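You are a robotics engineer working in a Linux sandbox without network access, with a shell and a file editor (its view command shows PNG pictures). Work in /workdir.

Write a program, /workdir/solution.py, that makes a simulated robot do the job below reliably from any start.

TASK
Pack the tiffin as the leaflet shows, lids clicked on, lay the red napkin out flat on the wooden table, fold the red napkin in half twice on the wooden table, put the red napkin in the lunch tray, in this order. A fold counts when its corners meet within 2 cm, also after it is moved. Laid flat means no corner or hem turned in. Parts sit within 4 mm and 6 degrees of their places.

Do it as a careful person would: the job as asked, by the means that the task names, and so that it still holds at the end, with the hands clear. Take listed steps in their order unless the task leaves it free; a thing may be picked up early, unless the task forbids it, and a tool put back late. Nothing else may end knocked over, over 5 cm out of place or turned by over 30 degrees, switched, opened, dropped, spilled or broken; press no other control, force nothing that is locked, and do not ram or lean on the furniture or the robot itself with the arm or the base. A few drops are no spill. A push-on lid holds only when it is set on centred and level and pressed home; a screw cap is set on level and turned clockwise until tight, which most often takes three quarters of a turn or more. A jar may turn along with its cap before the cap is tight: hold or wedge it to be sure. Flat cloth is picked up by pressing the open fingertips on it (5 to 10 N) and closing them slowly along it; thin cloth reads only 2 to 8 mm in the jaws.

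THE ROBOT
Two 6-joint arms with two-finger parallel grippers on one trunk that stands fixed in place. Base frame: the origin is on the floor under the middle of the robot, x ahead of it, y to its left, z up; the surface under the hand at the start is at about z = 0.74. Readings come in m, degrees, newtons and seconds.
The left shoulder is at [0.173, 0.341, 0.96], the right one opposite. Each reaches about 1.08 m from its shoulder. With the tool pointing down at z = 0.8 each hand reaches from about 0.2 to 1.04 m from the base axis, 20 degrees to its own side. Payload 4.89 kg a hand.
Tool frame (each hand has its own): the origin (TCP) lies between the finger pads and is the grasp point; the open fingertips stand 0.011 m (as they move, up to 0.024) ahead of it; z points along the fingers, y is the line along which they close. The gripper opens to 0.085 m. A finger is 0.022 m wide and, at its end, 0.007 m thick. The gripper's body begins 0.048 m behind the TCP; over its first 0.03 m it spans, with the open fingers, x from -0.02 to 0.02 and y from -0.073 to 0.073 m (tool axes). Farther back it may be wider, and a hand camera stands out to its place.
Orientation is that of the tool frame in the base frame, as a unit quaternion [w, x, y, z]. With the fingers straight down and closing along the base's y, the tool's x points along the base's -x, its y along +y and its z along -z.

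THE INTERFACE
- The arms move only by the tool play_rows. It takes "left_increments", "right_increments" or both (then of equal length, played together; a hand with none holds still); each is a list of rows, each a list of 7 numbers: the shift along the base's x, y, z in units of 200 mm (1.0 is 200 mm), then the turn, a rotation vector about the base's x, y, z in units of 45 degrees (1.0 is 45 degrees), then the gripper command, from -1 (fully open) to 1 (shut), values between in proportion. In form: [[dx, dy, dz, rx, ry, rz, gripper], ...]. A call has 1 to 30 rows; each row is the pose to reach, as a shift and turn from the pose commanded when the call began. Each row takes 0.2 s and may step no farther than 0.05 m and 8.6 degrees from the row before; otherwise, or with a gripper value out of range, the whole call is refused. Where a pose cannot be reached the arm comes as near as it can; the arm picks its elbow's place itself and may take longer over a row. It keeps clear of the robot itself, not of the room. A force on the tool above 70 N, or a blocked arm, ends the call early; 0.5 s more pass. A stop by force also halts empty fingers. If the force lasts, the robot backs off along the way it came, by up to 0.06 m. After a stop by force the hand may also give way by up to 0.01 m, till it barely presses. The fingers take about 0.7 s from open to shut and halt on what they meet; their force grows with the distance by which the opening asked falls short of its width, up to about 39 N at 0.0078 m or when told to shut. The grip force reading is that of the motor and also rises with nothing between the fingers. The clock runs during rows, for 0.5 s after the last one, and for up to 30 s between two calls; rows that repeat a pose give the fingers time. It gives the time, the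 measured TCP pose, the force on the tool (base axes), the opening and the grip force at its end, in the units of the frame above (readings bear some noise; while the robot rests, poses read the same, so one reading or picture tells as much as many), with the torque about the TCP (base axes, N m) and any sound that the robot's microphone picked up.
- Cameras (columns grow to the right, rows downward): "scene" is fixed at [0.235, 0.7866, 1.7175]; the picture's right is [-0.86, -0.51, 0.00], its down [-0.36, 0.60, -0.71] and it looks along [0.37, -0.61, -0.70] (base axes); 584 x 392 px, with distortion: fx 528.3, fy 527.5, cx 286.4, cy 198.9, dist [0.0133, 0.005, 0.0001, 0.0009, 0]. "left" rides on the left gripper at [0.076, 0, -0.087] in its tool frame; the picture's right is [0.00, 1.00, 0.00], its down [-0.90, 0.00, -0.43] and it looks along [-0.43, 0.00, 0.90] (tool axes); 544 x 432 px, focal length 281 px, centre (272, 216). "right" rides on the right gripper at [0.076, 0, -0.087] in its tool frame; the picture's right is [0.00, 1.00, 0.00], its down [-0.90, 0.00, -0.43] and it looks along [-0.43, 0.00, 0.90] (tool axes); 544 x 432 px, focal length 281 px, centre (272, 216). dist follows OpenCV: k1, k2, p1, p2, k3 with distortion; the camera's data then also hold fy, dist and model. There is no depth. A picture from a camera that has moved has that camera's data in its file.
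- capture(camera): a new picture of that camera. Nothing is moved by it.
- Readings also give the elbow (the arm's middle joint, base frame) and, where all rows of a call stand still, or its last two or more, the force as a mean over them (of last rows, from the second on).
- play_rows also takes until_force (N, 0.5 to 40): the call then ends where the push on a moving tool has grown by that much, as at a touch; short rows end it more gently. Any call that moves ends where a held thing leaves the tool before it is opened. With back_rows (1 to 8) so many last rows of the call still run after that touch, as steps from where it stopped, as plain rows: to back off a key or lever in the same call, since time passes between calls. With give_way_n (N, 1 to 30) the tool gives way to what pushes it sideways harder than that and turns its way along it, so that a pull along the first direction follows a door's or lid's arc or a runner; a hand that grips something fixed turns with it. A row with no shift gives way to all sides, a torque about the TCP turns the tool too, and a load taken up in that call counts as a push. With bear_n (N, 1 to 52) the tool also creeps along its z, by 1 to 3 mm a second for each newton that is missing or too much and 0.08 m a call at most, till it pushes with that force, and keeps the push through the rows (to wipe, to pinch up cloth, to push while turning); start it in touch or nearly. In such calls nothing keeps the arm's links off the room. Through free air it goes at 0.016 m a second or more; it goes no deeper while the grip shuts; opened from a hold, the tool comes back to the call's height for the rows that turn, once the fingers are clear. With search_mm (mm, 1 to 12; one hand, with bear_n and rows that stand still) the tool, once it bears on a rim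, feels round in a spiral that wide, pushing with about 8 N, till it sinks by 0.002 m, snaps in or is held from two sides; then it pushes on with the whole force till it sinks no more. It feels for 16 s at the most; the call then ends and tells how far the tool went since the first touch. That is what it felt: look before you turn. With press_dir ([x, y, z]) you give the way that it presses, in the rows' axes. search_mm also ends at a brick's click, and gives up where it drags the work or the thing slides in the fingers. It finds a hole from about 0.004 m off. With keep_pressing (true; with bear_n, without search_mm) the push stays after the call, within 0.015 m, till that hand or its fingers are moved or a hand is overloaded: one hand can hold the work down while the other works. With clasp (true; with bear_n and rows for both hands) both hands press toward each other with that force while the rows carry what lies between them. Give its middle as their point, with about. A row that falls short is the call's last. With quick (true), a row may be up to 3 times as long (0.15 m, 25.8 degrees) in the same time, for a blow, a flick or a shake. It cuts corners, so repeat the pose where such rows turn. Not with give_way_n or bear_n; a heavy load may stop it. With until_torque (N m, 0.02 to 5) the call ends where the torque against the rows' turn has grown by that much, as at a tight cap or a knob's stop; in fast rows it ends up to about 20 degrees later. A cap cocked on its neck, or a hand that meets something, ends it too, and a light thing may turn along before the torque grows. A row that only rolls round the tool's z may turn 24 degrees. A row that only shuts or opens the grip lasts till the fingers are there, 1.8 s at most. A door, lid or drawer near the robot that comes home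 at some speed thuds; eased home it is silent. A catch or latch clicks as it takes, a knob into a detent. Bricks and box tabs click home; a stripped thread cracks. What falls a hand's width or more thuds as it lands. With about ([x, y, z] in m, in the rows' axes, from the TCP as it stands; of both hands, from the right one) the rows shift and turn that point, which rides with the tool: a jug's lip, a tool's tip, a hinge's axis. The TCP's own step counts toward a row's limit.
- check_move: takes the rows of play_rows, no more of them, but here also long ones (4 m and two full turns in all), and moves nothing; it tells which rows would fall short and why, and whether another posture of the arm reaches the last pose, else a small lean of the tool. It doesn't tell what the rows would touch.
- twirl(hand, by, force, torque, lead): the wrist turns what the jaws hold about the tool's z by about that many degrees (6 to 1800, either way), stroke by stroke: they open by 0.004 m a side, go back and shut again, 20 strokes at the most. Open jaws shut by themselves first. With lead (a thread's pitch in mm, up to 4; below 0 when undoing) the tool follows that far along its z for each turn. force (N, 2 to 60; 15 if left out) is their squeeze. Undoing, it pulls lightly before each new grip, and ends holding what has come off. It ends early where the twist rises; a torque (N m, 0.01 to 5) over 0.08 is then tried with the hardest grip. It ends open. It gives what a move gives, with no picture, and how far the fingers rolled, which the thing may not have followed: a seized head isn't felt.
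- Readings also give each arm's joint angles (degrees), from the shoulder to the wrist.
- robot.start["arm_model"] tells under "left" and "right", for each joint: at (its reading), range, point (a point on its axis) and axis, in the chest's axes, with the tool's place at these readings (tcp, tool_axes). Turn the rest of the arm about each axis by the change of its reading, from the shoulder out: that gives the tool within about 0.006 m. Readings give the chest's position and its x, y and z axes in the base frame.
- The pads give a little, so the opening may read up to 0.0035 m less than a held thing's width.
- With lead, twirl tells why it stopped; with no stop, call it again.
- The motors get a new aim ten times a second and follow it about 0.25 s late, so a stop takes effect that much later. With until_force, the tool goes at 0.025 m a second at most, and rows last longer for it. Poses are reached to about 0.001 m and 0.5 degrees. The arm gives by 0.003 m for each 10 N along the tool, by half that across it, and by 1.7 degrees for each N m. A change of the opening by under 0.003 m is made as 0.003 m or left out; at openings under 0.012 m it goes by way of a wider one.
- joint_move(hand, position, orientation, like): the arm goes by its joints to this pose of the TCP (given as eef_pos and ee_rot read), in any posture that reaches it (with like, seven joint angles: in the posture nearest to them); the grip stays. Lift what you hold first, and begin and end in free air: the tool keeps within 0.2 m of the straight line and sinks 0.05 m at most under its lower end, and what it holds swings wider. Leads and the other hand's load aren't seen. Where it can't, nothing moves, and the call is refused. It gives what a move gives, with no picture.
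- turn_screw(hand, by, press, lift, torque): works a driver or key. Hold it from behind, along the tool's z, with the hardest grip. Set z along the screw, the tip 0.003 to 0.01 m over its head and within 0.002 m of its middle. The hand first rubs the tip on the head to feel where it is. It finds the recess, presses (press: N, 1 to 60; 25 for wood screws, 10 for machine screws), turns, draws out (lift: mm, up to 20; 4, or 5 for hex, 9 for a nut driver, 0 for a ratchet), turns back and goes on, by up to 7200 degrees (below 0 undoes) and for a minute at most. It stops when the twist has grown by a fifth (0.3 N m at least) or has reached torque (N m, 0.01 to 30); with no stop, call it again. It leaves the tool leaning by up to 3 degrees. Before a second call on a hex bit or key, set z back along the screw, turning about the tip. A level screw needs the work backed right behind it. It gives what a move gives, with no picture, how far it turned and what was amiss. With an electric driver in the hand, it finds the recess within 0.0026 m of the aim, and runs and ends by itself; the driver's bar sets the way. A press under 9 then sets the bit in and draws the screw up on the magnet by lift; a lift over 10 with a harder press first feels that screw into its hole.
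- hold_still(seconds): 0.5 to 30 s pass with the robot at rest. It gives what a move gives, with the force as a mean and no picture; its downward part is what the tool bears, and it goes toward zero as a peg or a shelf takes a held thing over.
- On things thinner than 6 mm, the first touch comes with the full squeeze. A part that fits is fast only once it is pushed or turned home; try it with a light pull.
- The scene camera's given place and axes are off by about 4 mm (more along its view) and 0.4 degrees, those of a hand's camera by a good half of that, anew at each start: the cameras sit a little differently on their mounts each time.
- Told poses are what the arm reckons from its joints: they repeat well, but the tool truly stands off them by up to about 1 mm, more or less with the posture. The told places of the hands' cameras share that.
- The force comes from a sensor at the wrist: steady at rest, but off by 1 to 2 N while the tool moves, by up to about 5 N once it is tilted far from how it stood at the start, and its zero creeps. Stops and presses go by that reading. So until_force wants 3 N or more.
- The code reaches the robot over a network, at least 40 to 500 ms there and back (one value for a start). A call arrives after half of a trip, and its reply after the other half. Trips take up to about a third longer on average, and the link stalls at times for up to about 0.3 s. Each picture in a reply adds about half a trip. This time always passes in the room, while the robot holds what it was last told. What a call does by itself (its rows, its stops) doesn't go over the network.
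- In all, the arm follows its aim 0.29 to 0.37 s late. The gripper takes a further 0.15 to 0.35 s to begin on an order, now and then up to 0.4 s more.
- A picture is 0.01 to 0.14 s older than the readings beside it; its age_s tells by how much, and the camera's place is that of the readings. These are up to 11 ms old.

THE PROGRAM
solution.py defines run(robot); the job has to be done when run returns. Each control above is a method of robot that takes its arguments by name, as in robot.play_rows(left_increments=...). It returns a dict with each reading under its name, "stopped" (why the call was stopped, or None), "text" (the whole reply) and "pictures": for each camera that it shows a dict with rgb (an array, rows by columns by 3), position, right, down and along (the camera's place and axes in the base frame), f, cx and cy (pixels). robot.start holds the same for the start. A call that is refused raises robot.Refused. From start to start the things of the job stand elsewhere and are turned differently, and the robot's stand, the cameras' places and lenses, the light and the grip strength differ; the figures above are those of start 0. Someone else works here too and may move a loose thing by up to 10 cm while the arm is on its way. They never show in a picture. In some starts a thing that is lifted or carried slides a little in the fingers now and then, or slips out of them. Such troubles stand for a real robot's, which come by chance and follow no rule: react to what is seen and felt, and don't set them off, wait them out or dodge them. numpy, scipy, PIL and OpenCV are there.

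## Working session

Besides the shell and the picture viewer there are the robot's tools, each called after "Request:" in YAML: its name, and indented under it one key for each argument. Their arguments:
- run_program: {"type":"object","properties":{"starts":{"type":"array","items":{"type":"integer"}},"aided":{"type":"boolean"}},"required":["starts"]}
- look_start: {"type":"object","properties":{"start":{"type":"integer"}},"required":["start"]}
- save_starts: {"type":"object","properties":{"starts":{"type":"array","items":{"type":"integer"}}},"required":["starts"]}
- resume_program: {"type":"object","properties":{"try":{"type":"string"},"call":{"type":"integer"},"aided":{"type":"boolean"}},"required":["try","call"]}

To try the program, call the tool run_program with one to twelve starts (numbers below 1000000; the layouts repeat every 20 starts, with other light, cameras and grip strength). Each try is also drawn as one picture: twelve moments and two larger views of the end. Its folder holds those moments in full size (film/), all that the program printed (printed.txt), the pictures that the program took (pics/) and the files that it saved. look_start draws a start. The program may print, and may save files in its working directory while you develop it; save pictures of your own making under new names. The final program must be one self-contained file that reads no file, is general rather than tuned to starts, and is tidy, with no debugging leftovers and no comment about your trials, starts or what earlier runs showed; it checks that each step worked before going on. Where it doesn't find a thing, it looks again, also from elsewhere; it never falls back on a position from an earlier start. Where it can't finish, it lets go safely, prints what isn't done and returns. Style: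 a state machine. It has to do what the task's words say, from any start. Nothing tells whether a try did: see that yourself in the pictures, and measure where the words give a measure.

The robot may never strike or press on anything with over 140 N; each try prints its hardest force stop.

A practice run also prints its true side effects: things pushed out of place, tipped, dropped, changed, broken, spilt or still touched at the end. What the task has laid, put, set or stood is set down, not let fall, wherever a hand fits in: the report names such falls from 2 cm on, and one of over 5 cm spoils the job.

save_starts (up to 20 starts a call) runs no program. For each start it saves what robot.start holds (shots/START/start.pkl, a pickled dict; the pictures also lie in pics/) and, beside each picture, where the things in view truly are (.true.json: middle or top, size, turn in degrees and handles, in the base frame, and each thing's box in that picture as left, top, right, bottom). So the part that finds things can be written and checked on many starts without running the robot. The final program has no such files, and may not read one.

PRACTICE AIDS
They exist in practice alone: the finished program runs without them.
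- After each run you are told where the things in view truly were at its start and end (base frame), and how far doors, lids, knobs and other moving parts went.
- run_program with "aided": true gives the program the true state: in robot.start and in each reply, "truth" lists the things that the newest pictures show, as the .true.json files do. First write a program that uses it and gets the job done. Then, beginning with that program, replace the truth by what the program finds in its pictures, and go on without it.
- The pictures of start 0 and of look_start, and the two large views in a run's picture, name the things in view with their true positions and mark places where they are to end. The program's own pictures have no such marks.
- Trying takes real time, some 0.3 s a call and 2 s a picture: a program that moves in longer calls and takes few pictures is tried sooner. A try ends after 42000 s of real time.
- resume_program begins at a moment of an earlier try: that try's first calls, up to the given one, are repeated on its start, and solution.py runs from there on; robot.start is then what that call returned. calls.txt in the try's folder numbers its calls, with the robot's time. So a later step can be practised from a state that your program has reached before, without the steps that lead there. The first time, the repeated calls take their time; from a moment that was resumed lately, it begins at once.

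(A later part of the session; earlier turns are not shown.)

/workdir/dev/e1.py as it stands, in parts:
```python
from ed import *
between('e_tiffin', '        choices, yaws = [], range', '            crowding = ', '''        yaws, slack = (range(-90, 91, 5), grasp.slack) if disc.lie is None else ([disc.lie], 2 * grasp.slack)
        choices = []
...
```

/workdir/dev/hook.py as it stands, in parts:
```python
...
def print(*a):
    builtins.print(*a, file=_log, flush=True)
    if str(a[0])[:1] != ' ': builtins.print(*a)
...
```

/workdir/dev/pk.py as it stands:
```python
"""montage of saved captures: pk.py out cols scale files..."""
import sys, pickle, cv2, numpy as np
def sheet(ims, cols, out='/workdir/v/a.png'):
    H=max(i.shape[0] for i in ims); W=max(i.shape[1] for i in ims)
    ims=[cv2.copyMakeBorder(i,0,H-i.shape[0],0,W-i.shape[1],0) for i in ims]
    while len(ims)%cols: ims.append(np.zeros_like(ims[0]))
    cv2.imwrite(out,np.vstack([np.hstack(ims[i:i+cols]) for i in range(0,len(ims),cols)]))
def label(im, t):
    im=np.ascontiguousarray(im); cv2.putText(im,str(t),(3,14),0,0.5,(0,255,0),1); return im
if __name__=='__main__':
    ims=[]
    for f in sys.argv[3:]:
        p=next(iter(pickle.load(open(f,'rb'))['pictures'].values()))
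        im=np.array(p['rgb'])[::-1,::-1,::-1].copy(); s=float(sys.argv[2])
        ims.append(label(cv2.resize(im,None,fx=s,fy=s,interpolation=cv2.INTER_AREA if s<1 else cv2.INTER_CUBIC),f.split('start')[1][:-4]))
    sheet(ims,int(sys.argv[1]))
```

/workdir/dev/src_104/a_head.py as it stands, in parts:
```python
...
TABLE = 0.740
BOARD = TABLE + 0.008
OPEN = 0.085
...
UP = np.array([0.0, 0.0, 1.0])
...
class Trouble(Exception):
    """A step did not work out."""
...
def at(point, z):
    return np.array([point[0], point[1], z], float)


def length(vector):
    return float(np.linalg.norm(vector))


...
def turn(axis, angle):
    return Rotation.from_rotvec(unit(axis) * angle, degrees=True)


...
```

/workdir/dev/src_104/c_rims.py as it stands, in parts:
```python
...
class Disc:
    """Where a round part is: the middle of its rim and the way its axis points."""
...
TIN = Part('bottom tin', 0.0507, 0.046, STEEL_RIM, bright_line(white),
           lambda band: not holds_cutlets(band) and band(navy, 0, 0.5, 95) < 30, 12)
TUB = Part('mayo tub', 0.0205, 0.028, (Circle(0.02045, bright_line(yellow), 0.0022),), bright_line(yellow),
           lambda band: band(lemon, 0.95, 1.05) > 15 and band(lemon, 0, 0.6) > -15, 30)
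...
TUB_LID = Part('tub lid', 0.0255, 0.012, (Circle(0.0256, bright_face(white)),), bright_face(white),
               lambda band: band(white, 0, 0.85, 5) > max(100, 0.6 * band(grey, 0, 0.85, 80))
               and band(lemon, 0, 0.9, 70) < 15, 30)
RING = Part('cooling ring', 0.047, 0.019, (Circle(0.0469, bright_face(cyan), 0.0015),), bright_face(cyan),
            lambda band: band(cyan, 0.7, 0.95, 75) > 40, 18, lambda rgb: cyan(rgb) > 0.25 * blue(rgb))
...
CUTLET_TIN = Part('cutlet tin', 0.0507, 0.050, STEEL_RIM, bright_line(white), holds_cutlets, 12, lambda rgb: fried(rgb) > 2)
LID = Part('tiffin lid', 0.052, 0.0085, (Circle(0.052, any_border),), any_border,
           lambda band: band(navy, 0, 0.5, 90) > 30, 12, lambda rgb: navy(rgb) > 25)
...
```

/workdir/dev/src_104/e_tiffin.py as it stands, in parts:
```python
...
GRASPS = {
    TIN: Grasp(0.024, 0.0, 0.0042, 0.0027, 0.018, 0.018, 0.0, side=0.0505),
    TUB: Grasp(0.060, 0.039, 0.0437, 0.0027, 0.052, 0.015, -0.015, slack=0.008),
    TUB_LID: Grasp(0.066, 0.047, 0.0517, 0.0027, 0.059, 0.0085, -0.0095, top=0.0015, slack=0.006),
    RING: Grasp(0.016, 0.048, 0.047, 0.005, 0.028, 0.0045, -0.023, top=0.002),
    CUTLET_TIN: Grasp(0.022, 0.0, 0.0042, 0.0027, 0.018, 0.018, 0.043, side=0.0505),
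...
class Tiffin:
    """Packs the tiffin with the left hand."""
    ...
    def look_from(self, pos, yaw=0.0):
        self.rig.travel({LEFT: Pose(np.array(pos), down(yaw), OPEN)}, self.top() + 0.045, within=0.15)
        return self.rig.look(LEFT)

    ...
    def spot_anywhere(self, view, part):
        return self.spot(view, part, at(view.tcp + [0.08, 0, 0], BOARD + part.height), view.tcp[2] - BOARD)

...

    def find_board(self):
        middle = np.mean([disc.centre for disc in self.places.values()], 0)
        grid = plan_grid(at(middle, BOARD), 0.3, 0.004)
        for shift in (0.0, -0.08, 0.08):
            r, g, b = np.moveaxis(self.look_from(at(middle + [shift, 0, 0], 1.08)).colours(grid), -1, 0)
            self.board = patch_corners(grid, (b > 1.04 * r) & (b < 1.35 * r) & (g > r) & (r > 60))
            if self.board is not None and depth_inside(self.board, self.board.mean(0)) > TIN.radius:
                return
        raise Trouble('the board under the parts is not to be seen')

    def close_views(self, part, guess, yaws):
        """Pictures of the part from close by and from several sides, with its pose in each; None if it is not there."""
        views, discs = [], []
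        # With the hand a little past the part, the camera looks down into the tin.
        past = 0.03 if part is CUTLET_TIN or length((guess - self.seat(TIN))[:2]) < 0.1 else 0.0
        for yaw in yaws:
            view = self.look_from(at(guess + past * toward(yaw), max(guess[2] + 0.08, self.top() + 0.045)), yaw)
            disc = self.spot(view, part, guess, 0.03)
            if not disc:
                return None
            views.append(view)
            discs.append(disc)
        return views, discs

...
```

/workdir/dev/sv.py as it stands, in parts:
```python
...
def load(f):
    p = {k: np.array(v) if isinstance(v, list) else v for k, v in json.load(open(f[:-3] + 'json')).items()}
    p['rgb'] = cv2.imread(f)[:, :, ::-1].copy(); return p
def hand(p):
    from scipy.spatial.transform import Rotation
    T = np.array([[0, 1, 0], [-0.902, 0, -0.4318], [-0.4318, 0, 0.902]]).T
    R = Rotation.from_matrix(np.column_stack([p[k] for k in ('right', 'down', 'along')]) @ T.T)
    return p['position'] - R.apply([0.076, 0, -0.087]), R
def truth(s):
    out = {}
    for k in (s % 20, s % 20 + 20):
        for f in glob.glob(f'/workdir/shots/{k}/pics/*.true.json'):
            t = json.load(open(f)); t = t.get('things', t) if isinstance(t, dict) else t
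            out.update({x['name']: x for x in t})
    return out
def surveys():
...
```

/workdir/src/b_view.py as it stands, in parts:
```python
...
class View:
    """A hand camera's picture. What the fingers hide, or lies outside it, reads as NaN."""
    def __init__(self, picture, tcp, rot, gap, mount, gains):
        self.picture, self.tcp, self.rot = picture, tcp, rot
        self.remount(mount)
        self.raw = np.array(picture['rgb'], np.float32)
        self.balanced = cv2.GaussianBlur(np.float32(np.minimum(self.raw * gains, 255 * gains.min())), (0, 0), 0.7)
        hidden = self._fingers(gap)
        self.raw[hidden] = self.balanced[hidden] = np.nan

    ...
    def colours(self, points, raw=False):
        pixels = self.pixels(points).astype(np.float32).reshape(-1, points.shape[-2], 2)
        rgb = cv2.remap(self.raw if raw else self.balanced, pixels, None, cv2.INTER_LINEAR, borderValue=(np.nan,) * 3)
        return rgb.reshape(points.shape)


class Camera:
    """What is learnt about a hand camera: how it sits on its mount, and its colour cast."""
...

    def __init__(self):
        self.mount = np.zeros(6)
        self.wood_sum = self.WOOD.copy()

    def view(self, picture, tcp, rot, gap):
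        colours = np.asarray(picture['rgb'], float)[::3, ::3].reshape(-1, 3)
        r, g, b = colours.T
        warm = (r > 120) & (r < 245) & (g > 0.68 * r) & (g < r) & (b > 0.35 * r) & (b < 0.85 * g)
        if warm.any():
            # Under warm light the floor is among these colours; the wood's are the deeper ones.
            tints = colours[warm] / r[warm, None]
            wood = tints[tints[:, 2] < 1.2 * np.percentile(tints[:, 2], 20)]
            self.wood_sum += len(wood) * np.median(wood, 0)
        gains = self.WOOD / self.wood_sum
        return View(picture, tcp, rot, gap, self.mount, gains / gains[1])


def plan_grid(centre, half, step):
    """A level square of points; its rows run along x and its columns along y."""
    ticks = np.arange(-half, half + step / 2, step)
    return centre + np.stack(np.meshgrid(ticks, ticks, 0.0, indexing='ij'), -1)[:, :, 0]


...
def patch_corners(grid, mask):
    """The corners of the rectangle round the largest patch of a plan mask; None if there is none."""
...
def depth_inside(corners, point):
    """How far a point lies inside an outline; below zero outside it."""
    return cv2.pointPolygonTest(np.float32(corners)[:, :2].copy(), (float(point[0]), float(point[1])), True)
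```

```bash
cd /workdir && cat src/d_rig.py; grep -n "colours(\|raw\b" src/f_sheet.py src/g_cloth.py src/h_napkin.py
```

```text
# ---------------------------------------------------------------- moving the arms

@dataclass
class Pose:
    pos: np.ndarray
    rot: Rotation
    gap: float

    def shifted(self, shift):
        return Pose(self.pos + shift, self.rot, self.gap)

    def at_height(self, z):
        return Pose(at(self.pos, z), self.rot, self.gap)

    def upright(self):
        return Pose(self.pos, swing(self.rot.apply(-UP), UP) * self.rot, self.gap)

    def opened(self, gap):
        return Pose(self.pos, self.rot, gap)


class Rig:
    """Moves the hands to absolute poses, and keeps the latest readings and sounds."""

    def __init__(self, robot):
        self.robot, self.readings = robot, robot.start
        self.cameras = {LEFT: Camera(), RIGHT: Camera()}
        self.aims = {hand: Pose(self.pos(hand), self.rot(hand), min(self.gap(hand), OPEN)) for hand in self.cameras}
        self.sounds = ''

    def pos(self, hand):
        return np.array(self.readings[hand + '_eef_pos'], float)

    def rot(self, hand):
        return Rotation.from_quat(np.roll(self.readings[hand + '_ee_rot'], -1))

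    def gap(self, hand):
        return float(self.readings[hand + '_finger_gap'])

    def force(self, hand):
        return np.array(self.readings[hand + '_contact_force'], float)

    def here(self, hand):
        return Pose(self.pos(hand), self.rot(hand), self.aims[hand].gap)

    def look(self, hand):
        reply = self.robot.capture(camera=hand)
        keep(self, hand, reply)  #DBG
        return self.cameras[hand].view(reply['pictures'][hand], self.pos(hand), self.rot(hand), self.gap(hand))

    def _row(self, hand, goal, share):
        aim = self.aims[hand]
        shift, twist = (goal.pos - aim.pos) / 0.2, (goal.rot * aim.rot.inv()).as_rotvec(degrees=True) / 45
        grip = 1 - 2 * (aim.gap + share * (goal.gap - aim.gap)) / OPEN
        return [float(value) for value in (*shift * share, *twist * share, np.clip(grip, -1, 1))]

    def first_in_reach(self, choices, goals_for):
        """The first choice whose goals the arms can reach from where they are."""
        for choice in choices:
            rows = {hand + '_increments': [self._row(hand, goal, share) for share in (0.5, 1)]
                    for hand, goal in goals_for(choice).items()}
            if 'fall short' not in self.robot.check_move(**rows)['text']:
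                print(' PEEK choice', choice)  #DBG
                return choice
        raise Trouble('the place is out of reach')

    def play(self, goals, step=0.045, rows=1, hold=0, **options):
        """Moves the hands together on straight lines. Gives the reason if the robot stopped early."""
        while True:
            count = rows
            for hand, goal in goals.items():
                angle = np.degrees((goal.rot * self.aims[hand].rot.inv()).magnitude())
                count = max(count, int(np.ceil(max(length(goal.pos - self.aims[hand].pos) / step, angle / 8.4))))
            now = min(count, 30 - hold)
            shares = [row / count for row in range(1, now + 1)] + [now / count] * hold
            self.readings = self.robot.play_rows(**options, **{
                hand + '_increments': [self._row(hand, goal, share) for share in shares] for hand, goal in goals.items()})
            self.sounds += str(self.readings.get('heard', ''))
            for hand, goal in goals.items():
                on_goal = length(self.pos(hand) - goal.pos) < 0.0015 and (self.rot(hand) * goal.rot.inv()).magnitude() < 0.015
                as_told = on_goal and not self.readings['stopped'] and 'bear_n' not in options
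                self.aims[hand] = goal if as_told else self.here(hand).opened(goal.gap)
            played(self, goals, options)  #DBG
            if self.readings['stopped'] or now == count:
                return self.readings['stopped']

    def move(self, goals, step=0.045, within=0.004):
        """Moves through free air and makes sure that the hands arrive."""
        for _ in range(3):
            stopped = self.play(goals, step)
            if stopped and 'left the tool' not in stopped:
                raise Trouble('a hand met something on its way')
            if not stopped and all(length(self.pos(hand) - goal.pos) < within for hand, goal in goals.items()):
                return
        raise Trouble('a hand cannot get to where it should')

    def travel(self, goals, clear, step=0.045, within=0.004):
        """Goes up to a clear height, across, and down again."""
        low = {hand: self.aims[hand].at_height(clear) for hand in goals if self.pos(hand)[2] < clear - 0.01}
        if low:
            self.move(low, min(step, 0.03), within=max(within, 0.03))
        if any(goal.pos[2] < clear - 0.01 for goal in goals.values()):
            self.move({hand: goal.at_height(max(goal.pos[2], clear)) for hand, goal in goals.items()}, step, 0.05)
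        self.move(goals, step, within)

    def feel(self, goals, force=4.0, step=0.004):
        """Moves slowly until the goal or a touch. Says whether it touched."""
        return bool(self.play(goals, step, until_force=force))

    def grip(self, hands, gap, rows=1, **options):
        self.play({hand: self.aims[hand].opened(gap) for hand in hands}, rows=rows, hold=1, **options)

    def press(self, hands, force, rows=5, **options):
        self.play({hand: self.aims[hand] for hand in hands}, rows=rows, bear_n=force, press_dir=[0, 0, -1], **options)


src/f_sheet.py:59:    colours = np.array([view.colours(grid, raw=True) for view in views])
src/f_sheet.py:120:    now = orange(view.colours(sheet.grid[row - half:row + half, column - half:column + half], raw=True))
src/f_sheet.py:142:    corners = patch_corners(grid, teal(view.colours(grid)))
src/f_sheet.py:150:    plans = [view.colours(grid) for view in views]
src/f_sheet.py:161:    r, g, b = np.moveaxis(view.colours(grid, raw=True), -1, 0)
src/g_cloth.py:105:        self.withdraw(inward)
src/g_cloth.py:116:    def withdraw(self, hands, away=0.06 * UP):
src/g_cloth.py:121:        self.withdraw(hands, away)
src/h_napkin.py:145:        self.hands.withdraw(poses, 0.03 * UP)
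src/h_napkin.py:236:        self.hands.withdraw(poses)
src/h_napkin.py:249:        self.hands.withdraw(poses)
src/h_napkin.py:283:        self.hands.withdraw(starts, 0.1 * UP + 0.04 * AHEAD)
```

```bash
cd /workdir/dev && cat pics.py | head -30; ls ../runs/104_start273/pics | head -30; python3 pics.py 104_start273 3 0.8 1 2 3 4 5 6 7 8 9
```

```text
"""pics.py rundir cols scale n..."""
import sys, glob, cv2
from pk import sheet, label
d='/workdir/runs/'+sys.argv[1]; s=float(sys.argv[3]); ims=[]
for n in sys.argv[4:]:
    f=glob.glob(f'{d}/pics/{int(n):03d}_*.png')[0]
    ims.append(label(cv2.resize(cv2.imread(f),None,fx=s,fy=s,interpolation=cv2.INTER_AREA),n))
sheet(ims,int(sys.argv[2]))
000_left.json
000_left.png
000_right.json
000_right.png
000_scene.json
000_scene.png
003_left.json
003_left.png
006_left.json
006_left.png
008_left.json
008_left.png
010_left.json
010_left.png
016_left.json
016_left.png
018_left.json
018_left.png
021_left.json
021_left.png
023_left.json
023_left.png
029_left.json
029_left.png
031_left.json
031_left.png
033_left.json
033_left.png
036_left.json
036_left.pngTraceback (most recent call last):
  File "/workdir/dev/pics.py", line 6, in <module>
    f=glob.glob(f'{d}/pics/{int(n):03d}_*.png')[0]
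      ~~~~~~~~~~~~~~~~~~~~~~~~~~~~~~~~~~~~~~~~~^^^
IndexError: list index out of range
```

```bash
cd /workdir/dev && python3 pics.py 104_start273 2 1 3 6 8 10; cat ../runs/104_start273/printed.txt | head -30; sed -n 40,175p ../src/f_sheet.py
```

```text
While finding the parts: the board under the parts is not to be seen
While finding the parts: the board under the parts is not to be seen
While finding the parts: the board under the parts is not to be seen
While finding the parts: the board under the parts is not to be seen
While finding the parts: the board under the parts is not to be seen
While finding the parts: the board under the parts is not to be seen
While finding the parts: the board under the parts is not to be seen
While finding the parts: the board under the parts is not to be seen
While finding the parts: the board under the parts is not to be seen
While finding the parts: the board under the parts is not to be seen
While finding the parts: the board under the parts is not to be seen
While finding the parts: the board under the parts is not to be seen
Not done: pack the tiffin, lay the napkin out flat, fold it once, fold it twice, put it in the tray
        return np.array([max(0.0, -depth_inside(self.outline, corner)) for corner in self.corners])

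    def measures(self, long, wide, leeway):
        """Whether it fills a rectangle of about this size."""
        misses = min(np.abs(self.sides - np.roll([long, wide] * 2, shift)).max() for shift in (0, 1))
        return misses < leeway and abs(self.share * SIDE ** 2 - long * wide) < 0.4 * leeway * (long + wide)

    def tip(self, way):
        """The point of the outline that lies farthest one way."""
        return self.outline[np.argmax(self.outline @ way)]

    def pointing(self, tip):
        """The heading in which a tip of the outline points."""
        distances = np.linalg.norm(self.outline - tip, axis=-1)
        return heading(tip - self.outline[(distances > 0.01) & (distances < 0.045)].mean(0))


def mosaic(views, grid):
    """The colours at a grid's points, each from the view that looks down on it most steeply."""
    colours = np.array([view.colours(grid, raw=True) for view in views])
    slants = np.array([np.linalg.norm(grid - view.origin, axis=-1) / (view.origin[2] - TABLE) for view in views])
    best = np.where(np.isnan(colours[..., 0]), np.inf, slants).argmin(0)
    return np.take_along_axis(colours, best[None, ..., None], 0)[0]


def red_checks(colours):
    r, g, b = np.moveaxis(colours, -1, 0)
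    return ndimage.binary_opening((r - g > 0.33 * r) & (np.abs(g - b) < 0.4 * (r - g)) & (r > 50), np.ones((3, 3)))


def cloth_mask(colours):
    """Where a plan shows the napkin: its red checks, grown out to the border with the table."""
    r, g, b = np.moveaxis(colours, -1, 0)
    red = red_checks(colours)
    red &= largest_patch(ndimage.distance_transform_edt(~red) * PLAN_STEP < 0.025)
    if red.sum() * PLAN_STEP ** 2 < 0.002:
        return None
    away = ndimage.distance_transform_edt(~red) * PLAN_STEP
    core = ndimage.distance_transform_edt(away < 0.02) * PLAN_STEP > 0.022
    kinds = np.select([core, (away > 0.04) | np.isnan(r)], [cv2.GC_FGD, cv2.GC_BGD], cv2.GC_PR_BGD).astype(np.uint8)
    tints = np.nan_to_num(np.stack([50 + 3 * (g - b), 100 + 0.4 * (r - g), 0.2 * g], -1)).clip(0, 255).astype(np.uint8)
    cv2.grabCut(tints, kinds, None, None, None, 4, cv2.GC_INIT_WITH_MASK)
    return largest_patch(ndimage.binary_opening(np.isin(kinds, (cv2.GC_FGD, cv2.GC_PR_FGD)), np.ones((3, 3))))


def fit_corners(outline):
    """The corners of four straight sides that fit an outline, clockwise from the far left."""
    corners = cv2.boxPoints(cv2.minAreaRect(np.float32(outline))).astype(float)
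    corners = corners[np.argsort([(90 - heading(corner - corners.mean(0))) % 360 for corner in corners])]
    for reach in (0.05, 0.012):
        normals, offsets = [], []
        for start, end in zip(corners, np.roll(corners, -1, 0)):
            way = unit(end - start)
            along, across = (outline - (start + end) / 2) @ way, (outline - start) @ [-way[1], way[0]]
            near = outline[(np.abs(along) < 0.42 * length(end - start)) & (np.abs(across) < reach)]
            line = cv2.fitLine(np.float32(np.vstack([near, start, end]) * 1000), cv2.DIST_L1, 0, 0.01, 0.001).ravel()
            normals.append([-line[1], line[0]])
            offsets.append(normals[-1] @ line[2:] / 1000)
        corners = np.array([np.linalg.lstsq([normals[side - 1], normals[side]], [offsets[side - 1], offsets[side]],
                                            rcond=None)[0] for side in range(4)], float)
    return corners


def find_sheet(views, around, edge):
    """As much of the napkin as lies beyond the table's edge and within 0.3 m of a point; None if there is none."""
    grid = plan_grid(around, 0.3, PLAN_STEP)
    colours = mosaic(views, grid)
    mask = cloth_mask(np.where(grid[..., :1] > edge, colours, np.nan))
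    if mask is None:
        return None
    columns, rows = cv2.findContours(mask.astype(np.uint8), cv2.RETR_EXTERNAL, cv2.CHAIN_APPROX_NONE)[0][0][:, 0].T
    outline = grid[rows, columns]
    return Sheet(grid, colours, outline, np.array([at(corner, CLOTH_TOP) for corner in fit_corners(outline[:, :2])]))


def still_there(sheet, view, point):
    """Whether a close picture shows the napkin round a point as it was seen before."""
    slack, half = round(0.009 / PLAN_STEP), round(0.06 / PLAN_STEP)
    row, column = np.clip(np.round((point - sheet.grid[0, 0])[:2] / PLAN_STEP).astype(int),
                          half + slack, len(sheet.grid) - half - slack)
    now = orange(view.colours(sheet.grid[row - half:row + half, column - half:column + half], raw=True))
    half += slack
    before = orange(sheet.colours[row - half:row + half, column - half:column + half])
    likeness = cv2.matchTemplate(np.nan_to_num(before), np.nan_to_num(now), cv2.TM_CCOEFF_NORMED,
                                 mask=np.float32(np.isfinite(now)))
    print('  likeness', round(float(np.nan_to_num(likeness).max()), 2), (np.array(np.unravel_index(np.nan_to_num(likeness).argmax(), likeness.shape)) - slack) * 1.2)  #DBG
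    return np.nan_to_num(likeness).max() > 0.6


def teal(colours):
    r, g, b = np.moveaxis(colours, -1, 0)
    return (g > 1.35 * r) & (b > 1.35 * r) & (b < 1.5 * g) & (g > 30)


def wooden(colours):
    r, g, b = np.moveaxis(colours, -1, 0)
    return (r > g) & (g > 0.68 * r) & (b < 0.87 * g)


def find_tray(view):
    """The corners of as much of the tray as a view shows; None if it shows none."""
    grid = plan_grid(at(view.tcp, TRAY_RIM), 0.45, 0.002)
    corners = patch_corners(grid, teal(view.colours(grid)))
    return None if corners is None else np.array([at(corner, TRAY_RIM) for corner in corners])


def tray_shift(views, corners):
    """How far the tray has moved from these corners, by views in which it is partly hidden."""
    step, reach = 0.003, 40
    grid = plan_grid(corners.mean(0), 0.3, step)
    plans = [view.colours(grid) for view in views]
    votes = sum(1.0 * teal(plan) - wooden(plan) for plan in plans)
    shape = [[depth_inside(corners, point) > 0 for point in row] for row in grid[reach:-reach, reach:-reach]]
    scores = cv2.matchTemplate(np.float32(votes), np.float32(shape), cv2.TM_CCORR)
    return at(min(np.argwhere(scores > scores.max() - 20) - reach, key=length), 0) * step


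def find_wood(view, point, way, reach, half_width):
    """Where bare wood begins on a line through a point; None if the view shows no such border within reach."""
    line = point + np.arange(-reach, reach, 0.001)[:, None] * way
    grid = line[:, None] + np.linspace(-half_width, half_width, 80)[:, None] * np.cross(UP, way)
    r, g, b = np.moveaxis(view.colours(grid, raw=True), -1, 0)
    warmth = (g - b) / (g + 10)
    rise = ndimage.gaussian_filter1d(np.percentile(np.nan_to_num(warmth[6:] - warmth[:-6]), 35, axis=1), 2)
    return line[3 + rise.argmax()] if rise.max() > 0.045 else None
```

View /workdir/v/a.png

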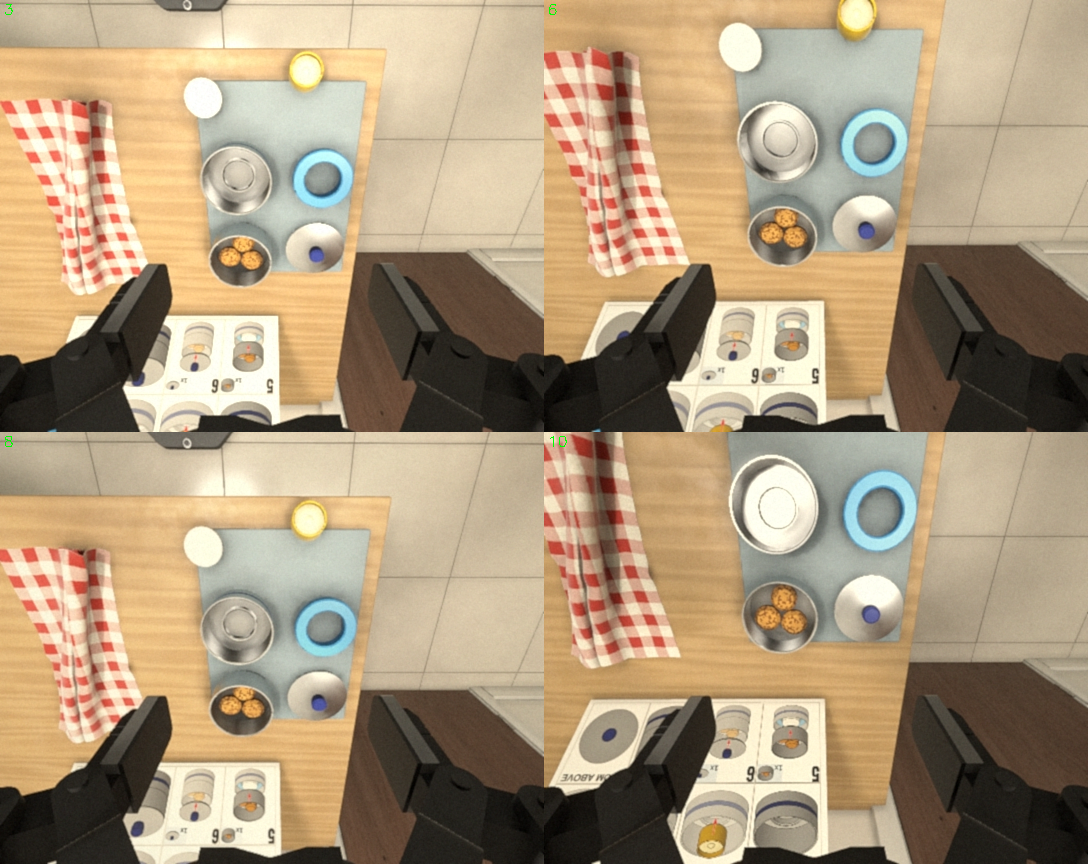

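```bash
cd /workdir/dev && cat > t20.py <<'E'
from sv import *
exec(''.join(l for f in sorted(glob.glob('../src/*.py')) for l in open(f) if '#DBG' not in l))
np.set_printoptions(precision=2, suppress=True, linewidth=200)
S = surveys(); rows=[]
for s, fs in S.items():
    p = load(fs[-1]); v = Camera().view(p, *hand(p), OPEN)
    b = np.array(truth(s)['tiffin board']['centre'])
    def med(c, h):
        x = v.colours(plan_grid(c, h, 0.004), raw=True).reshape(-1, 3); x = x[np.isfinite(x[:, 0])]; return np.r_[np.median(x[:,0]), np.median(x[:, 1:] / x[:, :1].clip(1), 0)]
    rows.append(np.r_[s, med(at(b + [-0.02, -0.165, 0], TABLE), 0.02), med(at(b + [0.04, 0.004, 0], BOARD), 0.012), med(at(b + [-0.05, 0.23, 0], BOARD), 0.03), p['rgb'].mean()])
rows=np.array(rows)
print(len(rows)); print(np.percentile(rows[:,1:], [0,2,10,50,90,98,100], axis=0)); print(rows[:,1:].std(0))
print(rows[np.argsort(rows[:,3])[:6]]); print(rows[np.argsort(-rows[:,1])[:6]])
E
python3 t20.py; cat ed.py
```

```text
132
[[147.84   0.76   0.55 139.12   0.97   0.96 146.78   0.86   0.76 120.25]
 [162.69   0.78   0.57 146.42   1.     1.   152.3    0.89   0.79 123.76]
 [177.6    0.8    0.6  154.86   1.02   1.04 163.13   0.9    0.82 130.45]
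 [199.93   0.83   0.65 173.62   1.06   1.12 185.87   0.94   0.89 145.85]
 [225.33   0.87   0.71 195.6    1.11   1.22 216.72   0.98   0.96 160.27]
 [238.45   0.88   0.73 216.9    1.13   1.26 232.66   1.     1.   172.42]
 [253.96   0.94   0.8  224.12   1.2    1.36 238.58   1.06   1.09 184.42]]
[19.14  0.03  0.04 16.75  0.03  0.07 19.9   0.03  0.06 11.58]
[[ 44.   218.31   0.76   0.55 197.22   0.97   0.96 216.83   0.86   0.76 155.7 ]
 [273.   213.05   0.81   0.56 181.28   1.04   0.98 194.48   0.92   0.78 147.43]
 [262.   178.02   0.8    0.57 162.39   1.02   0.98 181.01   0.9    0.78 127.51]
 [214.   178.67   0.78   0.58 180.82   0.99   1.01 221.19   0.88   0.8  143.17]
 [ 57.   233.42   0.8    0.58 198.83   1.03   1.01 203.45   0.91   0.81 155.88]
 [ 16.   213.83   0.79   0.59 179.67   1.01   1.01 168.93   0.9    0.81 139.04]]
[[ 24.   253.96   0.88   0.72 220.84   1.08   1.15 234.66   0.95   0.94 184.42]
 [242.   251.97   0.83   0.63 224.12   1.05   1.08 238.58   0.93   0.87 175.68]
 [ 37.   242.35   0.83   0.65 210.78   1.06   1.11 223.     0.94   0.89 171.51]
 [ 30.   236.06   0.83   0.64 220.03   1.05   1.08 223.37   0.93   0.86 173.89]
 [258.   235.52   0.82   0.61 184.17   1.05   1.05 176.69   0.93   0.84 151.89]
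 [ 22.   233.72   0.85   0.66 191.03   1.09   1.14 194.88   0.96   0.92 157.28]]
def sub(f, a, b):
    f = '/workdir/src/' + f + '.py' if '/' not in f else f
    s = open(f).read(); assert s.count(a) == 1, (f, a, s.count(a)); open(f, 'w').write(s.replace(a, b))
def between(f, a, b, new):
    f = '/workdir/src/' + f + '.py' if '/' not in f else f
    s = open(f).read(); i = s.index(a); j = s.index(b, i); open(f, 'w').write(s[:i] + new + s[j:])
```

```bash
cd /workdir/dev && python3 - <<'E'
from ed import *
between('b_view', "    def __init__(self):\n        self.mount", "        return View(picture", '''    def __init__(self):
        self.mount = np.zeros(6)
        self.warm = 200 * self.WOOD[None]   # the wood-like colours seen so far

    def view(self, picture, tcp, rot, gap):
        colours = np.asarray(picture['rgb'], float)[::8, ::8].reshape(-1, 3)
        r, g, b = colours.T
        self.warm = np.vstack([self.warm, colours[(r > 100) & (g > 0.68 * r) & (g < r) & (b > 0.4 * r) & (b < 0.9 * g)]])
        # Under warm light the floor is among these colours; the wood's are the deeper ones.
        tints = self.warm / self.warm[:, :1]
        wood = (tints[:, 2] < 1.2 * np.percentile(tints[:, 2], 20)) & (self.warm[:, 0] < 250)
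        gains = self.WOOD / np.median(tints[wood], 0)
''')
between('e_tiffin', "    def find_board(self):", "    def close_views", '''    def find_board(self):
        """Finds the patch that has the tint seen between the parts."""
        middle = np.mean([disc.centre for disc in self.places.values()], 0)
        grid = plan_grid(at(middle, BOARD), 0.3, 0.004)
        between = np.linalg.norm(grid - middle, axis=-1) < 0.1
        for part, disc in self.places.items():
            between &= np.linalg.norm(grid - at(disc.centre, BOARD), axis=-1) > part.radius + 0.01
        for shift in (0.0, -0.08, 0.08):
            colours = self.look_from(at(middle + [shift, 0, 0], 1.08)).colours(grid) + 1
            tints = colours / colours[..., :1]
            alike = np.abs(np.log(tints / np.nanmedian(tints[between], 0))).max(-1) < 0.09
            self.board = patch_corners(grid, alike & (colours[..., 0] > 60))
            if self.board is not None and TIN.radius < depth_inside(self.board, self.board.mean(0)) < 0.2:
                return
        raise Trouble('the board under the parts is not to be seen')

''')
E
cat > t19.py <<'E'
from sv import *
import sys
from multiprocessing import Pool
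exec(''.join(l for f in sorted(glob.glob(sys.argv[1] + '/*.py')) for l in open(f) if '#DBG' not in l))
np.set_printoptions(precision=2, suppress=True, linewidth=200)
cv2.setNumThreads(1)
S = surveys()
AUG = dict(none=(1, 1, 1), warm=(1.06, 1, .94), cool=(.94, 1, 1.06), green=(.97, 1.03, .97), magenta=(1.03, .97, 1.03), dark=(.75,) * 3, bright=(1.15,) * 3)
NAMES = None
def one(a):
    s, gain = a; fs = S[s]
    cam = Camera(); T = Tiffin(None); tr = truth(s); bad = []
    for k, f in enumerate(fs):
        p = load(f); p['rgb'] = np.where(p['rgb'] > 253, 255, p['rgb'] * np.array(gain)).clip(0, 255); v = cam.view(p, *hand(p), OPEN)
        for part in GRASPS:
            d = part not in T.places and T.spot_anywhere(v, part)
            if d: T.places[part] = d
    t = tr['tiffin board']; b = np.array(t['centre'])
    def med(c, h): 
        x = v.colours(plan_grid(c, h, 0.004)).reshape(-1, 3); x = x[np.isfinite(x[:, 0])]; return np.median(x[:, 1:] / x[:, :1].clip(1), 0)
    T.look_from = lambda *a: v
    true = np.array([(b + turn(UP, t['yaw']).apply([x * 0.1225, y * 0.165, 0]))[:2] for x in (-1, 1) for y in (-1, 1)])
    try: T.find_board(); e = np.linalg.norm(true[:, None] - T.board, axis=-1).min(1).max() * 1000
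    except Trouble: e = 999
    return np.r_[s, med(at(b + [0.04, 0.004, 0], BOARD), 0.012), med(at(b + [-0.05, 0.23, 0], BOARD), 0.03), e], {p.name: d.centre for p, d in T.places.items()}
ref = None
with Pool(os.cpu_count()) as P:
  for name in sys.argv[2:] or AUG:
    out = P.map(one, [(s, AUG[name]) for s in S]); rows = np.array([o[0] for o in out])
    if ref is None: ref = [o[1] for o in out]
    bad = [(s, n, 'none' if n not in o[1] else 'off') for s, o, r in zip(S, out, ref) for n in [p.name for p in GRASPS] if n not in o[1] or n in r and length(o[1][n] - r[n]) > 0.015]
    print(name, [np.percentile(rows[:, i], [0, 2, 50, 98, 100]) for i in (1, 2, 4)], np.percentile(rows[:, 5], [50, 90]), [(int(r[0]), int(r[5])) for r in rows if r[5] > 12], bad, flush=True)
E
nproc; time OMP_NUM_THREADS=1 timeout 570 python3 t19.py ../src none
```

```text
2
none [array([1.04, 1.05, 1.06, 1.07, 1.09]), array([1.04, 1.06, 1.11, 1.13, 1.14]), array([0.84, 0.86, 0.88, 0.9 , 0.91])] [ 9.96 28.53] [(10, 15), (7, 46), (16, 31), (25, 23), (28, 47), (33, 15), (37, 12), (30, 37), (50, 41), (70, 12), (90, 35), (19, 31), (203, 24), (210, 32), (170, 14), (52, 12), (53, 13), (216, 12), (219, 13), (230, 37), (231, 28), (243, 24), (248, 15), (249, 12), (250, 28), (251, 25), (252, 13), (262, 18), (263, 12), (23, 21), (24, 46), (26, 37), (266, 39), (269, 16), (270, 33)] [(263, 'bottom tin', 'none')]
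real	6m29.610s
user	12m18.684s
sys	0m4.510s
```

```bash
cd /workdir/dev && python3 - <<'E'
from ed import *
between('e_tiffin', "            colours = self.look_from(at(middle", "            if self.board is not None", '''            r, g, b = np.moveaxis(self.look_from(at(middle + [shift, 0, 0], 1.08)).colours(grid) + 1, -1, 0)
            g, b = g / np.nanmedian((g / r)[between]), b / np.nanmedian((b / r)[between])
            self.board = patch_corners(grid, (b > 0.94 * r) & (b < 1.2 * r) & (g > 0.95 * r) & (r > 60))
''')
E
cat > t21.py <<'E'
from sv import *
import sys
from multiprocessing import Pool
exec(''.join(l for f in sorted(glob.glob(sys.argv[1] + '/*.py')) for l in open(f) if '#DBG' not in l))
np.set_printoptions(precision=2, suppress=True, linewidth=200)
cv2.setNumThreads(1)
S = surveys()
AUG = dict(none=(1, 1, 1), warm=(1.06, 1, .94), cool=(.94, 1, 1.06), green=(.97, 1.03, .97), magenta=(1.03, .97, 1.03), dark=(.75,) * 3, bright=(1.15,) * 3)
print(list(truth(3)))
def one(a):
    s, gain = a; fs = S[s]
    cam = Camera(); T = Tiffin(None); tr = truth(s)
    for k, f in enumerate(fs):
        p = load(f); p['rgb'] = np.where(p['rgb'] > 253, 255, p['rgb'] * np.array(gain)).clip(0, 255); v = cam.view(p, *hand(p), OPEN)
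    for part, key in ((TIN, 'bottom'), (TUB, 'mayo tub'), (TUB_LID, 'tub lid'), (RING, 'ring'), (CUTLET_TIN, 'cutlet'), (LID, 'tiffin lid')):
        T.places[part] = Disc(np.array(next(x for n, x in tr.items() if key in n)['centre']), UP)
    t = tr['tiffin board']; b = np.array(t['centre'])
    def med(c, h): 
        x = v.colours(plan_grid(c, h, 0.004)).reshape(-1, 3); x = x[np.isfinite(x[:, 0])]; return np.median(x[:, 1:] / x[:, :1].clip(1), 0)
    T.look_from = lambda *a: v
    true = np.array([(b + turn(UP, t['yaw']).apply([x * 0.1225, y * 0.165, 0]))[:2] for x in (-1, 1) for y in (-1, 1)])
    try: T.find_board(); e = np.linalg.norm(true[:, None] - T.board, axis=-1).min(1).max() * 1000
    except Trouble: e = 999
    return np.r_[s, med(at(b + [0.04, 0.004, 0], BOARD), 0.012), med(at(b + [-0.05, 0.23, 0], BOARD), 0.03), e]
with Pool(os.cpu_count()) as P:
  for name in sys.argv[2:] or AUG:
    rows = np.array(P.map(one, [(s, AUG[name]) for s in S]))
    print(name, [np.percentile(rows[:, i], [0, 2, 50, 98, 100]) for i in (1, 2, 4)], np.percentile(rows[:, 5], [50, 90]), [(int(r[0]), int(r[5])) for r in rows if r[5] > 14], flush=True)
E
export OMP_NUM_THREADS=1; time python3 t21.py src_104 none; time python3 t21.py ../src
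```

```text
['bottom tiffin tin', 'mini mayo tub', 'cooling ring', 'cutlet tin', 'white tub lid', 'tiffin lid', 'red napkin', 'wooden table', 'lunch tray', 'tiffin board', 'tiffin leaflet']
none [array([1.02, 1.05, 1.06, 1.07, 1.07]), array([0.98, 1.08, 1.11, 1.13, 1.14]), array([0.78, 0.86, 0.89, 0.91, 0.91])] [10.43 16.34] [(10, 17), (25, 21), (33, 14), (30, 14), (50, 17), (205, 14), (210, 17), (170, 14), (230, 17), (231, 20), (243, 21), (248, 14), (251, 24), (252, 14), (262, 21), (23, 21), (266, 36), (269, 16), (270, 19), (273, 999)]
['bottom tiffin tin', 'mini mayo tub', 'cooling ring', 'cutlet tin', 'white tub lid', 'tiffin lid', 'red napkin', 'wooden table', 'lunch tray', 'tiffin board', 'tiffin leaflet']
none [array([1.04, 1.05, 1.06, 1.07, 1.09]), array([1.04, 1.06, 1.11, 1.13, 1.14]), array([0.84, 0.86, 0.88, 0.9 , 0.91])] [10.49 16.99] [(10, 17), (16, 29), (30, 17), (50, 17), (205, 14), (210, 17), (170, 14), (53, 14), (230, 17), (231, 24), (243, 21), (248, 14), (250, 17), (251, 24), (252, 14), (262, 21), (23, 21), (266, 36), (269, 16), (270, 19)]
warm [array([1.05, 1.05, 1.06, 1.08, 1.11]), array([1.04, 1.05, 1.11, 1.13, 1.14]), array([0.82, 0.84, 0.88, 0.9 , 0.91])] [10.37 14.16] [(10, 17), (30, 17), (50, 17), (205, 14), (210, 17), (170, 14), (53, 14), (230, 17), (231, 24), (250, 17), (251, 24), (252, 14), (262, 21), (269, 16), (270, 19)]
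cool [array([1.  , 1.05, 1.06, 1.07, 1.07]), array([1.  , 1.08, 1.11, 1.13, 1.14]), array([0.85, 0.86, 0.88, 0.91, 0.92])] [10.49 17.04] [(10, 17), (16, 29), (30, 46), (50, 17), (205, 14), (210, 17), (170, 14), (230, 17), (231, 24), (243, 21), (250, 17), (251, 24), (252, 14), (262, 21), (23, 21), (24, 48), (266, 36), (269, 16), (270, 19)]
green [array([1.04, 1.05, 1.06, 1.07, 1.07]), array([1.04, 1.06, 1.11, 1.13, 1.13]), array([0.84, 0.85, 0.88, 0.9 , 0.91])] [10.49 17.04] [(10, 17), (16, 29), (30, 17), (50, 17), (205, 14), (210, 17), (170, 14), (53, 14), (230, 17), (231, 24), (243, 21), (248, 14), (250, 17), (251, 24), (252, 14), (262, 21), (23, 21), (24, 43), (266, 36), (269, 16), (270, 19)]
magenta [array([1.05, 1.05, 1.06, 1.07, 1.1 ]), array([1.05, 1.09, 1.11, 1.14, 1.14]), array([0.85, 0.87, 0.89, 0.91, 0.92])] [10.37 14.87] [(10, 17), (30, 17), (50, 17), (205, 14), (210, 17), (170, 14), (230, 17), (231, 24), (248, 14), (250, 17), (251, 24), (252, 14), (262, 21), (23, 17), (266, 36), (269, 16), (270, 19)]
dark [array([1.04, 1.05, 1.06, 1.07, 1.07]), array([1.08, 1.09, 1.11, 1.13, 1.41]), array([0.86, 0.87, 0.88, 0.9 , 0.91])] [11.11 20.21] [(10, 17), (3, 20), (8, 41), (16, 29), (30, 17), (50, 17), (205, 14), (206, 40), (207, 44), (208, 48), (210, 17), (170, 20), (53, 14), (85, 25), (230, 17), (231, 24), (234, 14), (248, 14), (250, 17), (251, 24), (252, 14), (262, 21), (23, 21), (29, 34), (264, 18), (266, 36), (269, 16), (270, 19)]
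bright [array([1.  , 1.  , 1.07, 1.11, 1.13]), array([1.  , 1.  , 1.1 , 1.13, 1.14]), array([0.84, 0.85, 0.88, 0.92, 0.99])] [10.3  13.22] [(10, 17), (30, 56), (50, 17), (210, 50), (170, 14), (230, 46), (242, 184), (250, 14), (252, 14), (24, 52), (269, 16), (270, 50)]
real	0m4.031s
user	0m5.846s
sys	0m0.842s

real	0m23.367s
user	0m39.656s
sys	0m4.272s
```

```bash
cd /workdir/dev && cat > t22.py <<'E'
from sv import *
import sys
def mod(d):
    g = {'__name__': '__main__'}; exec(''.join(l for f in sorted(glob.glob(d + '/*.py')) for l in open(f) if '#DBG' not in l), g)
    g['View'] = lambda p, t, r, gap, m, gains: gains
    return g
old, new = mod('src_104'), mod('../src')
np.set_printoptions(precision=3, suppress=True, linewidth=200)
import time
for d in sorted(glob.glob('/workdir/runs/104_*') + glob.glob('/workdir/runs/09[56]_*')):
    out = []
    for h in ('left', 'right'):
        a, b = old['Camera'](), new['Camera'](); G = []
        for f in sorted(glob.glob(d + f'/pics/*_{h}.png'))[1:]:
            p = {'rgb': cv2.imread(f)[:, :, ::-1]}
            t = time.time(); gb = b.view(p, 0, 0, 0); t = time.time() - t
            G.append((a.view(p, 0, 0, 0), gb))
        if G:
            G = np.array(G); q = G[:, 1] / G[:, 0]
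            out.append(f'{h} n={len(G)} ratio {q.min():.3f} {q.max():.3f} drift {np.ptp(G[:,1],axis=0).max():.3f} (old {np.ptp(G[:,0],axis=0).max():.3f}) {t*1000:.0f}ms')
    print(d[-12:], *out, flush=True)
E
python3 t22.py
cat > t23.py <<'E'
from sv import *
exec(''.join(l for f in sorted(glob.glob('../src/*.py')) for l in open(f) if '#DBG' not in l))
View = lambda p, t, r, gap, m, gains: gains
for s, fs in surveys().items():
    G=[]
    for k in (1, .75):
        c = Camera()
        for f in fs: p = load(f); p['rgb'] = np.where(p['rgb'] > 253, 255, p['rgb'] * k); g = c.view(p,0,0,0)
        G.append(g)
    if abs(G[0]/G[1]-1).max() > 0.03: print(s, G)
E
python3 t23.py
```

```text
095_start231 left n=80 ratio 0.998 1.002 drift 0.024 (old 0.022) 5ms right n=4 ratio 0.980 1.010 drift 0.023 (old 0.017) 2ms
095_start239 left n=80 ratio 0.999 1.001 drift 0.010 (old 0.010) 6ms right n=5 ratio 0.991 1.000 drift 0.013 (old 0.005) 2ms
095_start242 left n=77 ratio 0.981 1.002 drift 0.017 (old 0.019) 5ms right n=5 ratio 0.992 1.001 drift 0.013 (old 0.011) 2ms
095_start243 left n=80 ratio 0.998 1.002 drift 0.017 (old 0.016) 6ms right n=5 ratio 0.987 1.007 drift 0.017 (old 0.016) 2ms
095_start244 left n=80 ratio 0.994 1.007 drift 0.020 (old 0.022) 5ms right n=5 ratio 0.996 1.003 drift 0.012 (old 0.011) 2ms
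095_start245 left n=93 ratio 0.972 1.003 drift 0.040 (old 0.018) 6ms right n=6 ratio 0.990 1.002 drift 0.013 (old 0.012) 2ms
095_start246 left n=80 ratio 0.997 1.002 drift 0.014 (old 0.014) 5ms right n=5 ratio 0.996 1.002 drift 0.010 (old 0.011) 2ms
095_start247 left n=80 ratio 0.998 1.001 drift 0.017 (old 0.019) 5ms right n=5 ratio 0.994 1.006 drift 0.006 (old 0.010) 2ms
095_start248 left n=96 ratio 0.985 1.001 drift 0.017 (old 0.020) 5ms right n=5 ratio 0.994 1.002 drift 0.016 (old 0.018) 2ms
095_start249 left n=83 ratio 0.998 1.001 drift 0.016 (old 0.016) 5ms right n=5 ratio 0.987 1.004 drift 0.015 (old 0.007) 2ms
095_start250 left n=85 ratio 0.999 1.003 drift 0.014 (old 0.015) 6ms right n=5 ratio 0.995 1.002 drift 0.014 (old 0.016) 2ms
095_start251 left n=80 ratio 0.998 1.002 drift 0.017 (old 0.017) 8ms right n=4 ratio 0.982 1.006 drift 0.030 (old 0.024) 4ms
096_start252 left n=86 ratio 0.999 1.004 drift 0.012 (old 0.016) 5ms right n=5 ratio 0.994 1.006 drift 0.025 (old 0.021) 2ms
096_start253 left n=86 ratio 0.998 1.001 drift 0.020 (old 0.020) 6ms right n=4 ratio 0.994 1.004 drift 0.008 (old 0.007) 2ms
096_start254 left n=77 ratio 0.998 1.002 drift 0.012 (old 0.015) 5ms right n=5 ratio 0.998 1.004 drift 0.014 (old 0.013) 1ms
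096_start255 left n=80 ratio 0.992 1.003 drift 0.014 (old 0.013) 11ms right n=5 ratio 0.992 1.005 drift 0.005 (old 0.010) 5ms
096_start256 left n=80 ratio 0.997 1.001 drift 0.024 (old 0.022) 6ms right n=5 ratio 0.984 1.005 drift 0.020 (old 0.008) 2ms
096_start257 left n=77 ratio 0.990 1.002 drift 0.013 (old 0.017) 6ms right n=5 ratio 0.992 1.014 drift 0.021 (old 0.017) 2ms
096_start258 left n=77 ratio 0.997 1.001 drift 0.015 (old 0.015) 6ms right n=6 ratio 0.990 1.003 drift 0.016 (old 0.017) 2ms
096_start259 left n=88 ratio 0.997 1.001 drift 0.015 (old 0.015) 6ms right n=5 ratio 0.994 1.003 drift 0.005 (old 0.006) 1ms
096_start260 left n=77 ratio 0.997 1.001 drift 0.023 (old 0.020) 7ms right n=5 ratio 0.993 1.003 drift 0.011 (old 0.007) 1ms
096_start261 left n=77 ratio 0.987 1.002 drift 0.030 (old 0.018) 5ms right n=5 ratio 0.997 1.001 drift 0.007 (old 0.005) 2ms
096_start262 left n=87 ratio 0.991 1.015 drift 0.024 (old 0.029) 9ms right n=5 ratio 0.986 1.002 drift 0.013 (old 0.007) 2ms
096_start263 left n=85 ratio 0.994 1.002 drift 0.014 (old 0.014) 5ms right n=5 ratio 0.994 1.002 drift 0.005 (old 0.003) 2ms
104_start264 left n=104 ratio 0.993 1.002 drift 0.018 (old 0.019) 6ms right n=5 ratio 0.995 1.005 drift 0.008 (old 0.006) 2ms
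104_start265 left n=80 ratio 0.996 1.002 drift 0.016 (old 0.018) 6ms right n=5 ratio 0.996 1.004 drift 0.011 (old 0.009) 3ms
104_start266 left n=86 ratio 0.997 1.001 drift 0.013 (old 0.014) 7ms right n=5 ratio 0.992 1.008 drift 0.017 (old 0.011) 2ms
104_start267 left n=93 ratio 0.999 1.002 drift 0.018 (old 0.018) 7ms right n=5 ratio 0.994 1.001 drift 0.022 (old 0.019) 2ms
104_start268 left n=83 ratio 0.997 1.001 drift 0.017 (old 0.016) 5ms right n=5 ratio 0.997 1.004 drift 0.008 (old 0.010) 2ms
104_start269 left n=80 ratio 0.998 1.001 drift 0.014 (old 0.014) 5ms right n=5 ratio 0.993 1.005 drift 0.008 (old 0.008) 2ms
104_start270 left n=108 ratio 0.994 1.000 drift 0.022 (old 0.025) 6ms right n=5 ratio 0.975 1.004 drift 0.026 (old 0.007) 2ms
104_start271 left n=83 ratio 0.997 1.002 drift 0.026 (old 0.024) 5ms right n=4 ratio 0.967 1.015 drift 0.031 (old 0.016) 2ms
104_start272 left n=88 ratio 0.998 1.001 drift 0.019 (old 0.020) 6ms right n=5 ratio 0.994 1.007 drift 0.018 (old 0.017) 2ms
104_start273 left n=48 ratio 0.930 1.149 drift 0.005 (old 0.085) 5ms
104_start274 left n=82 ratio 0.996 1.004 drift 0.017 (old 0.016) 5ms right n=5 ratio 0.995 1.004 drift 0.013 (old 0.014) 2ms
104_start275 left n=80 ratio 0.989 1.000 drift 0.012 (old 0.013) 5ms right n=5 ratio 0.989 1.000 drift 0.011 (old 0.006) 2ms
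37 [array([0.98932315, 1.        , 0.9410767 ]), array([1.00087455, 1.        , 1.00702027])]
30 [array([0.96153846, 1.        , 0.93550296]), array([0.991178  , 1.        , 1.01882665])]
210 [array([0.96487711, 1.        , 0.9660506 ]), array([0.98722416, 1.        , 1.04138437])]
24 [array([1.00933982, 1.        , 0.910241  ]), array([1.01347589, 1.        , 0.98131992])]
```

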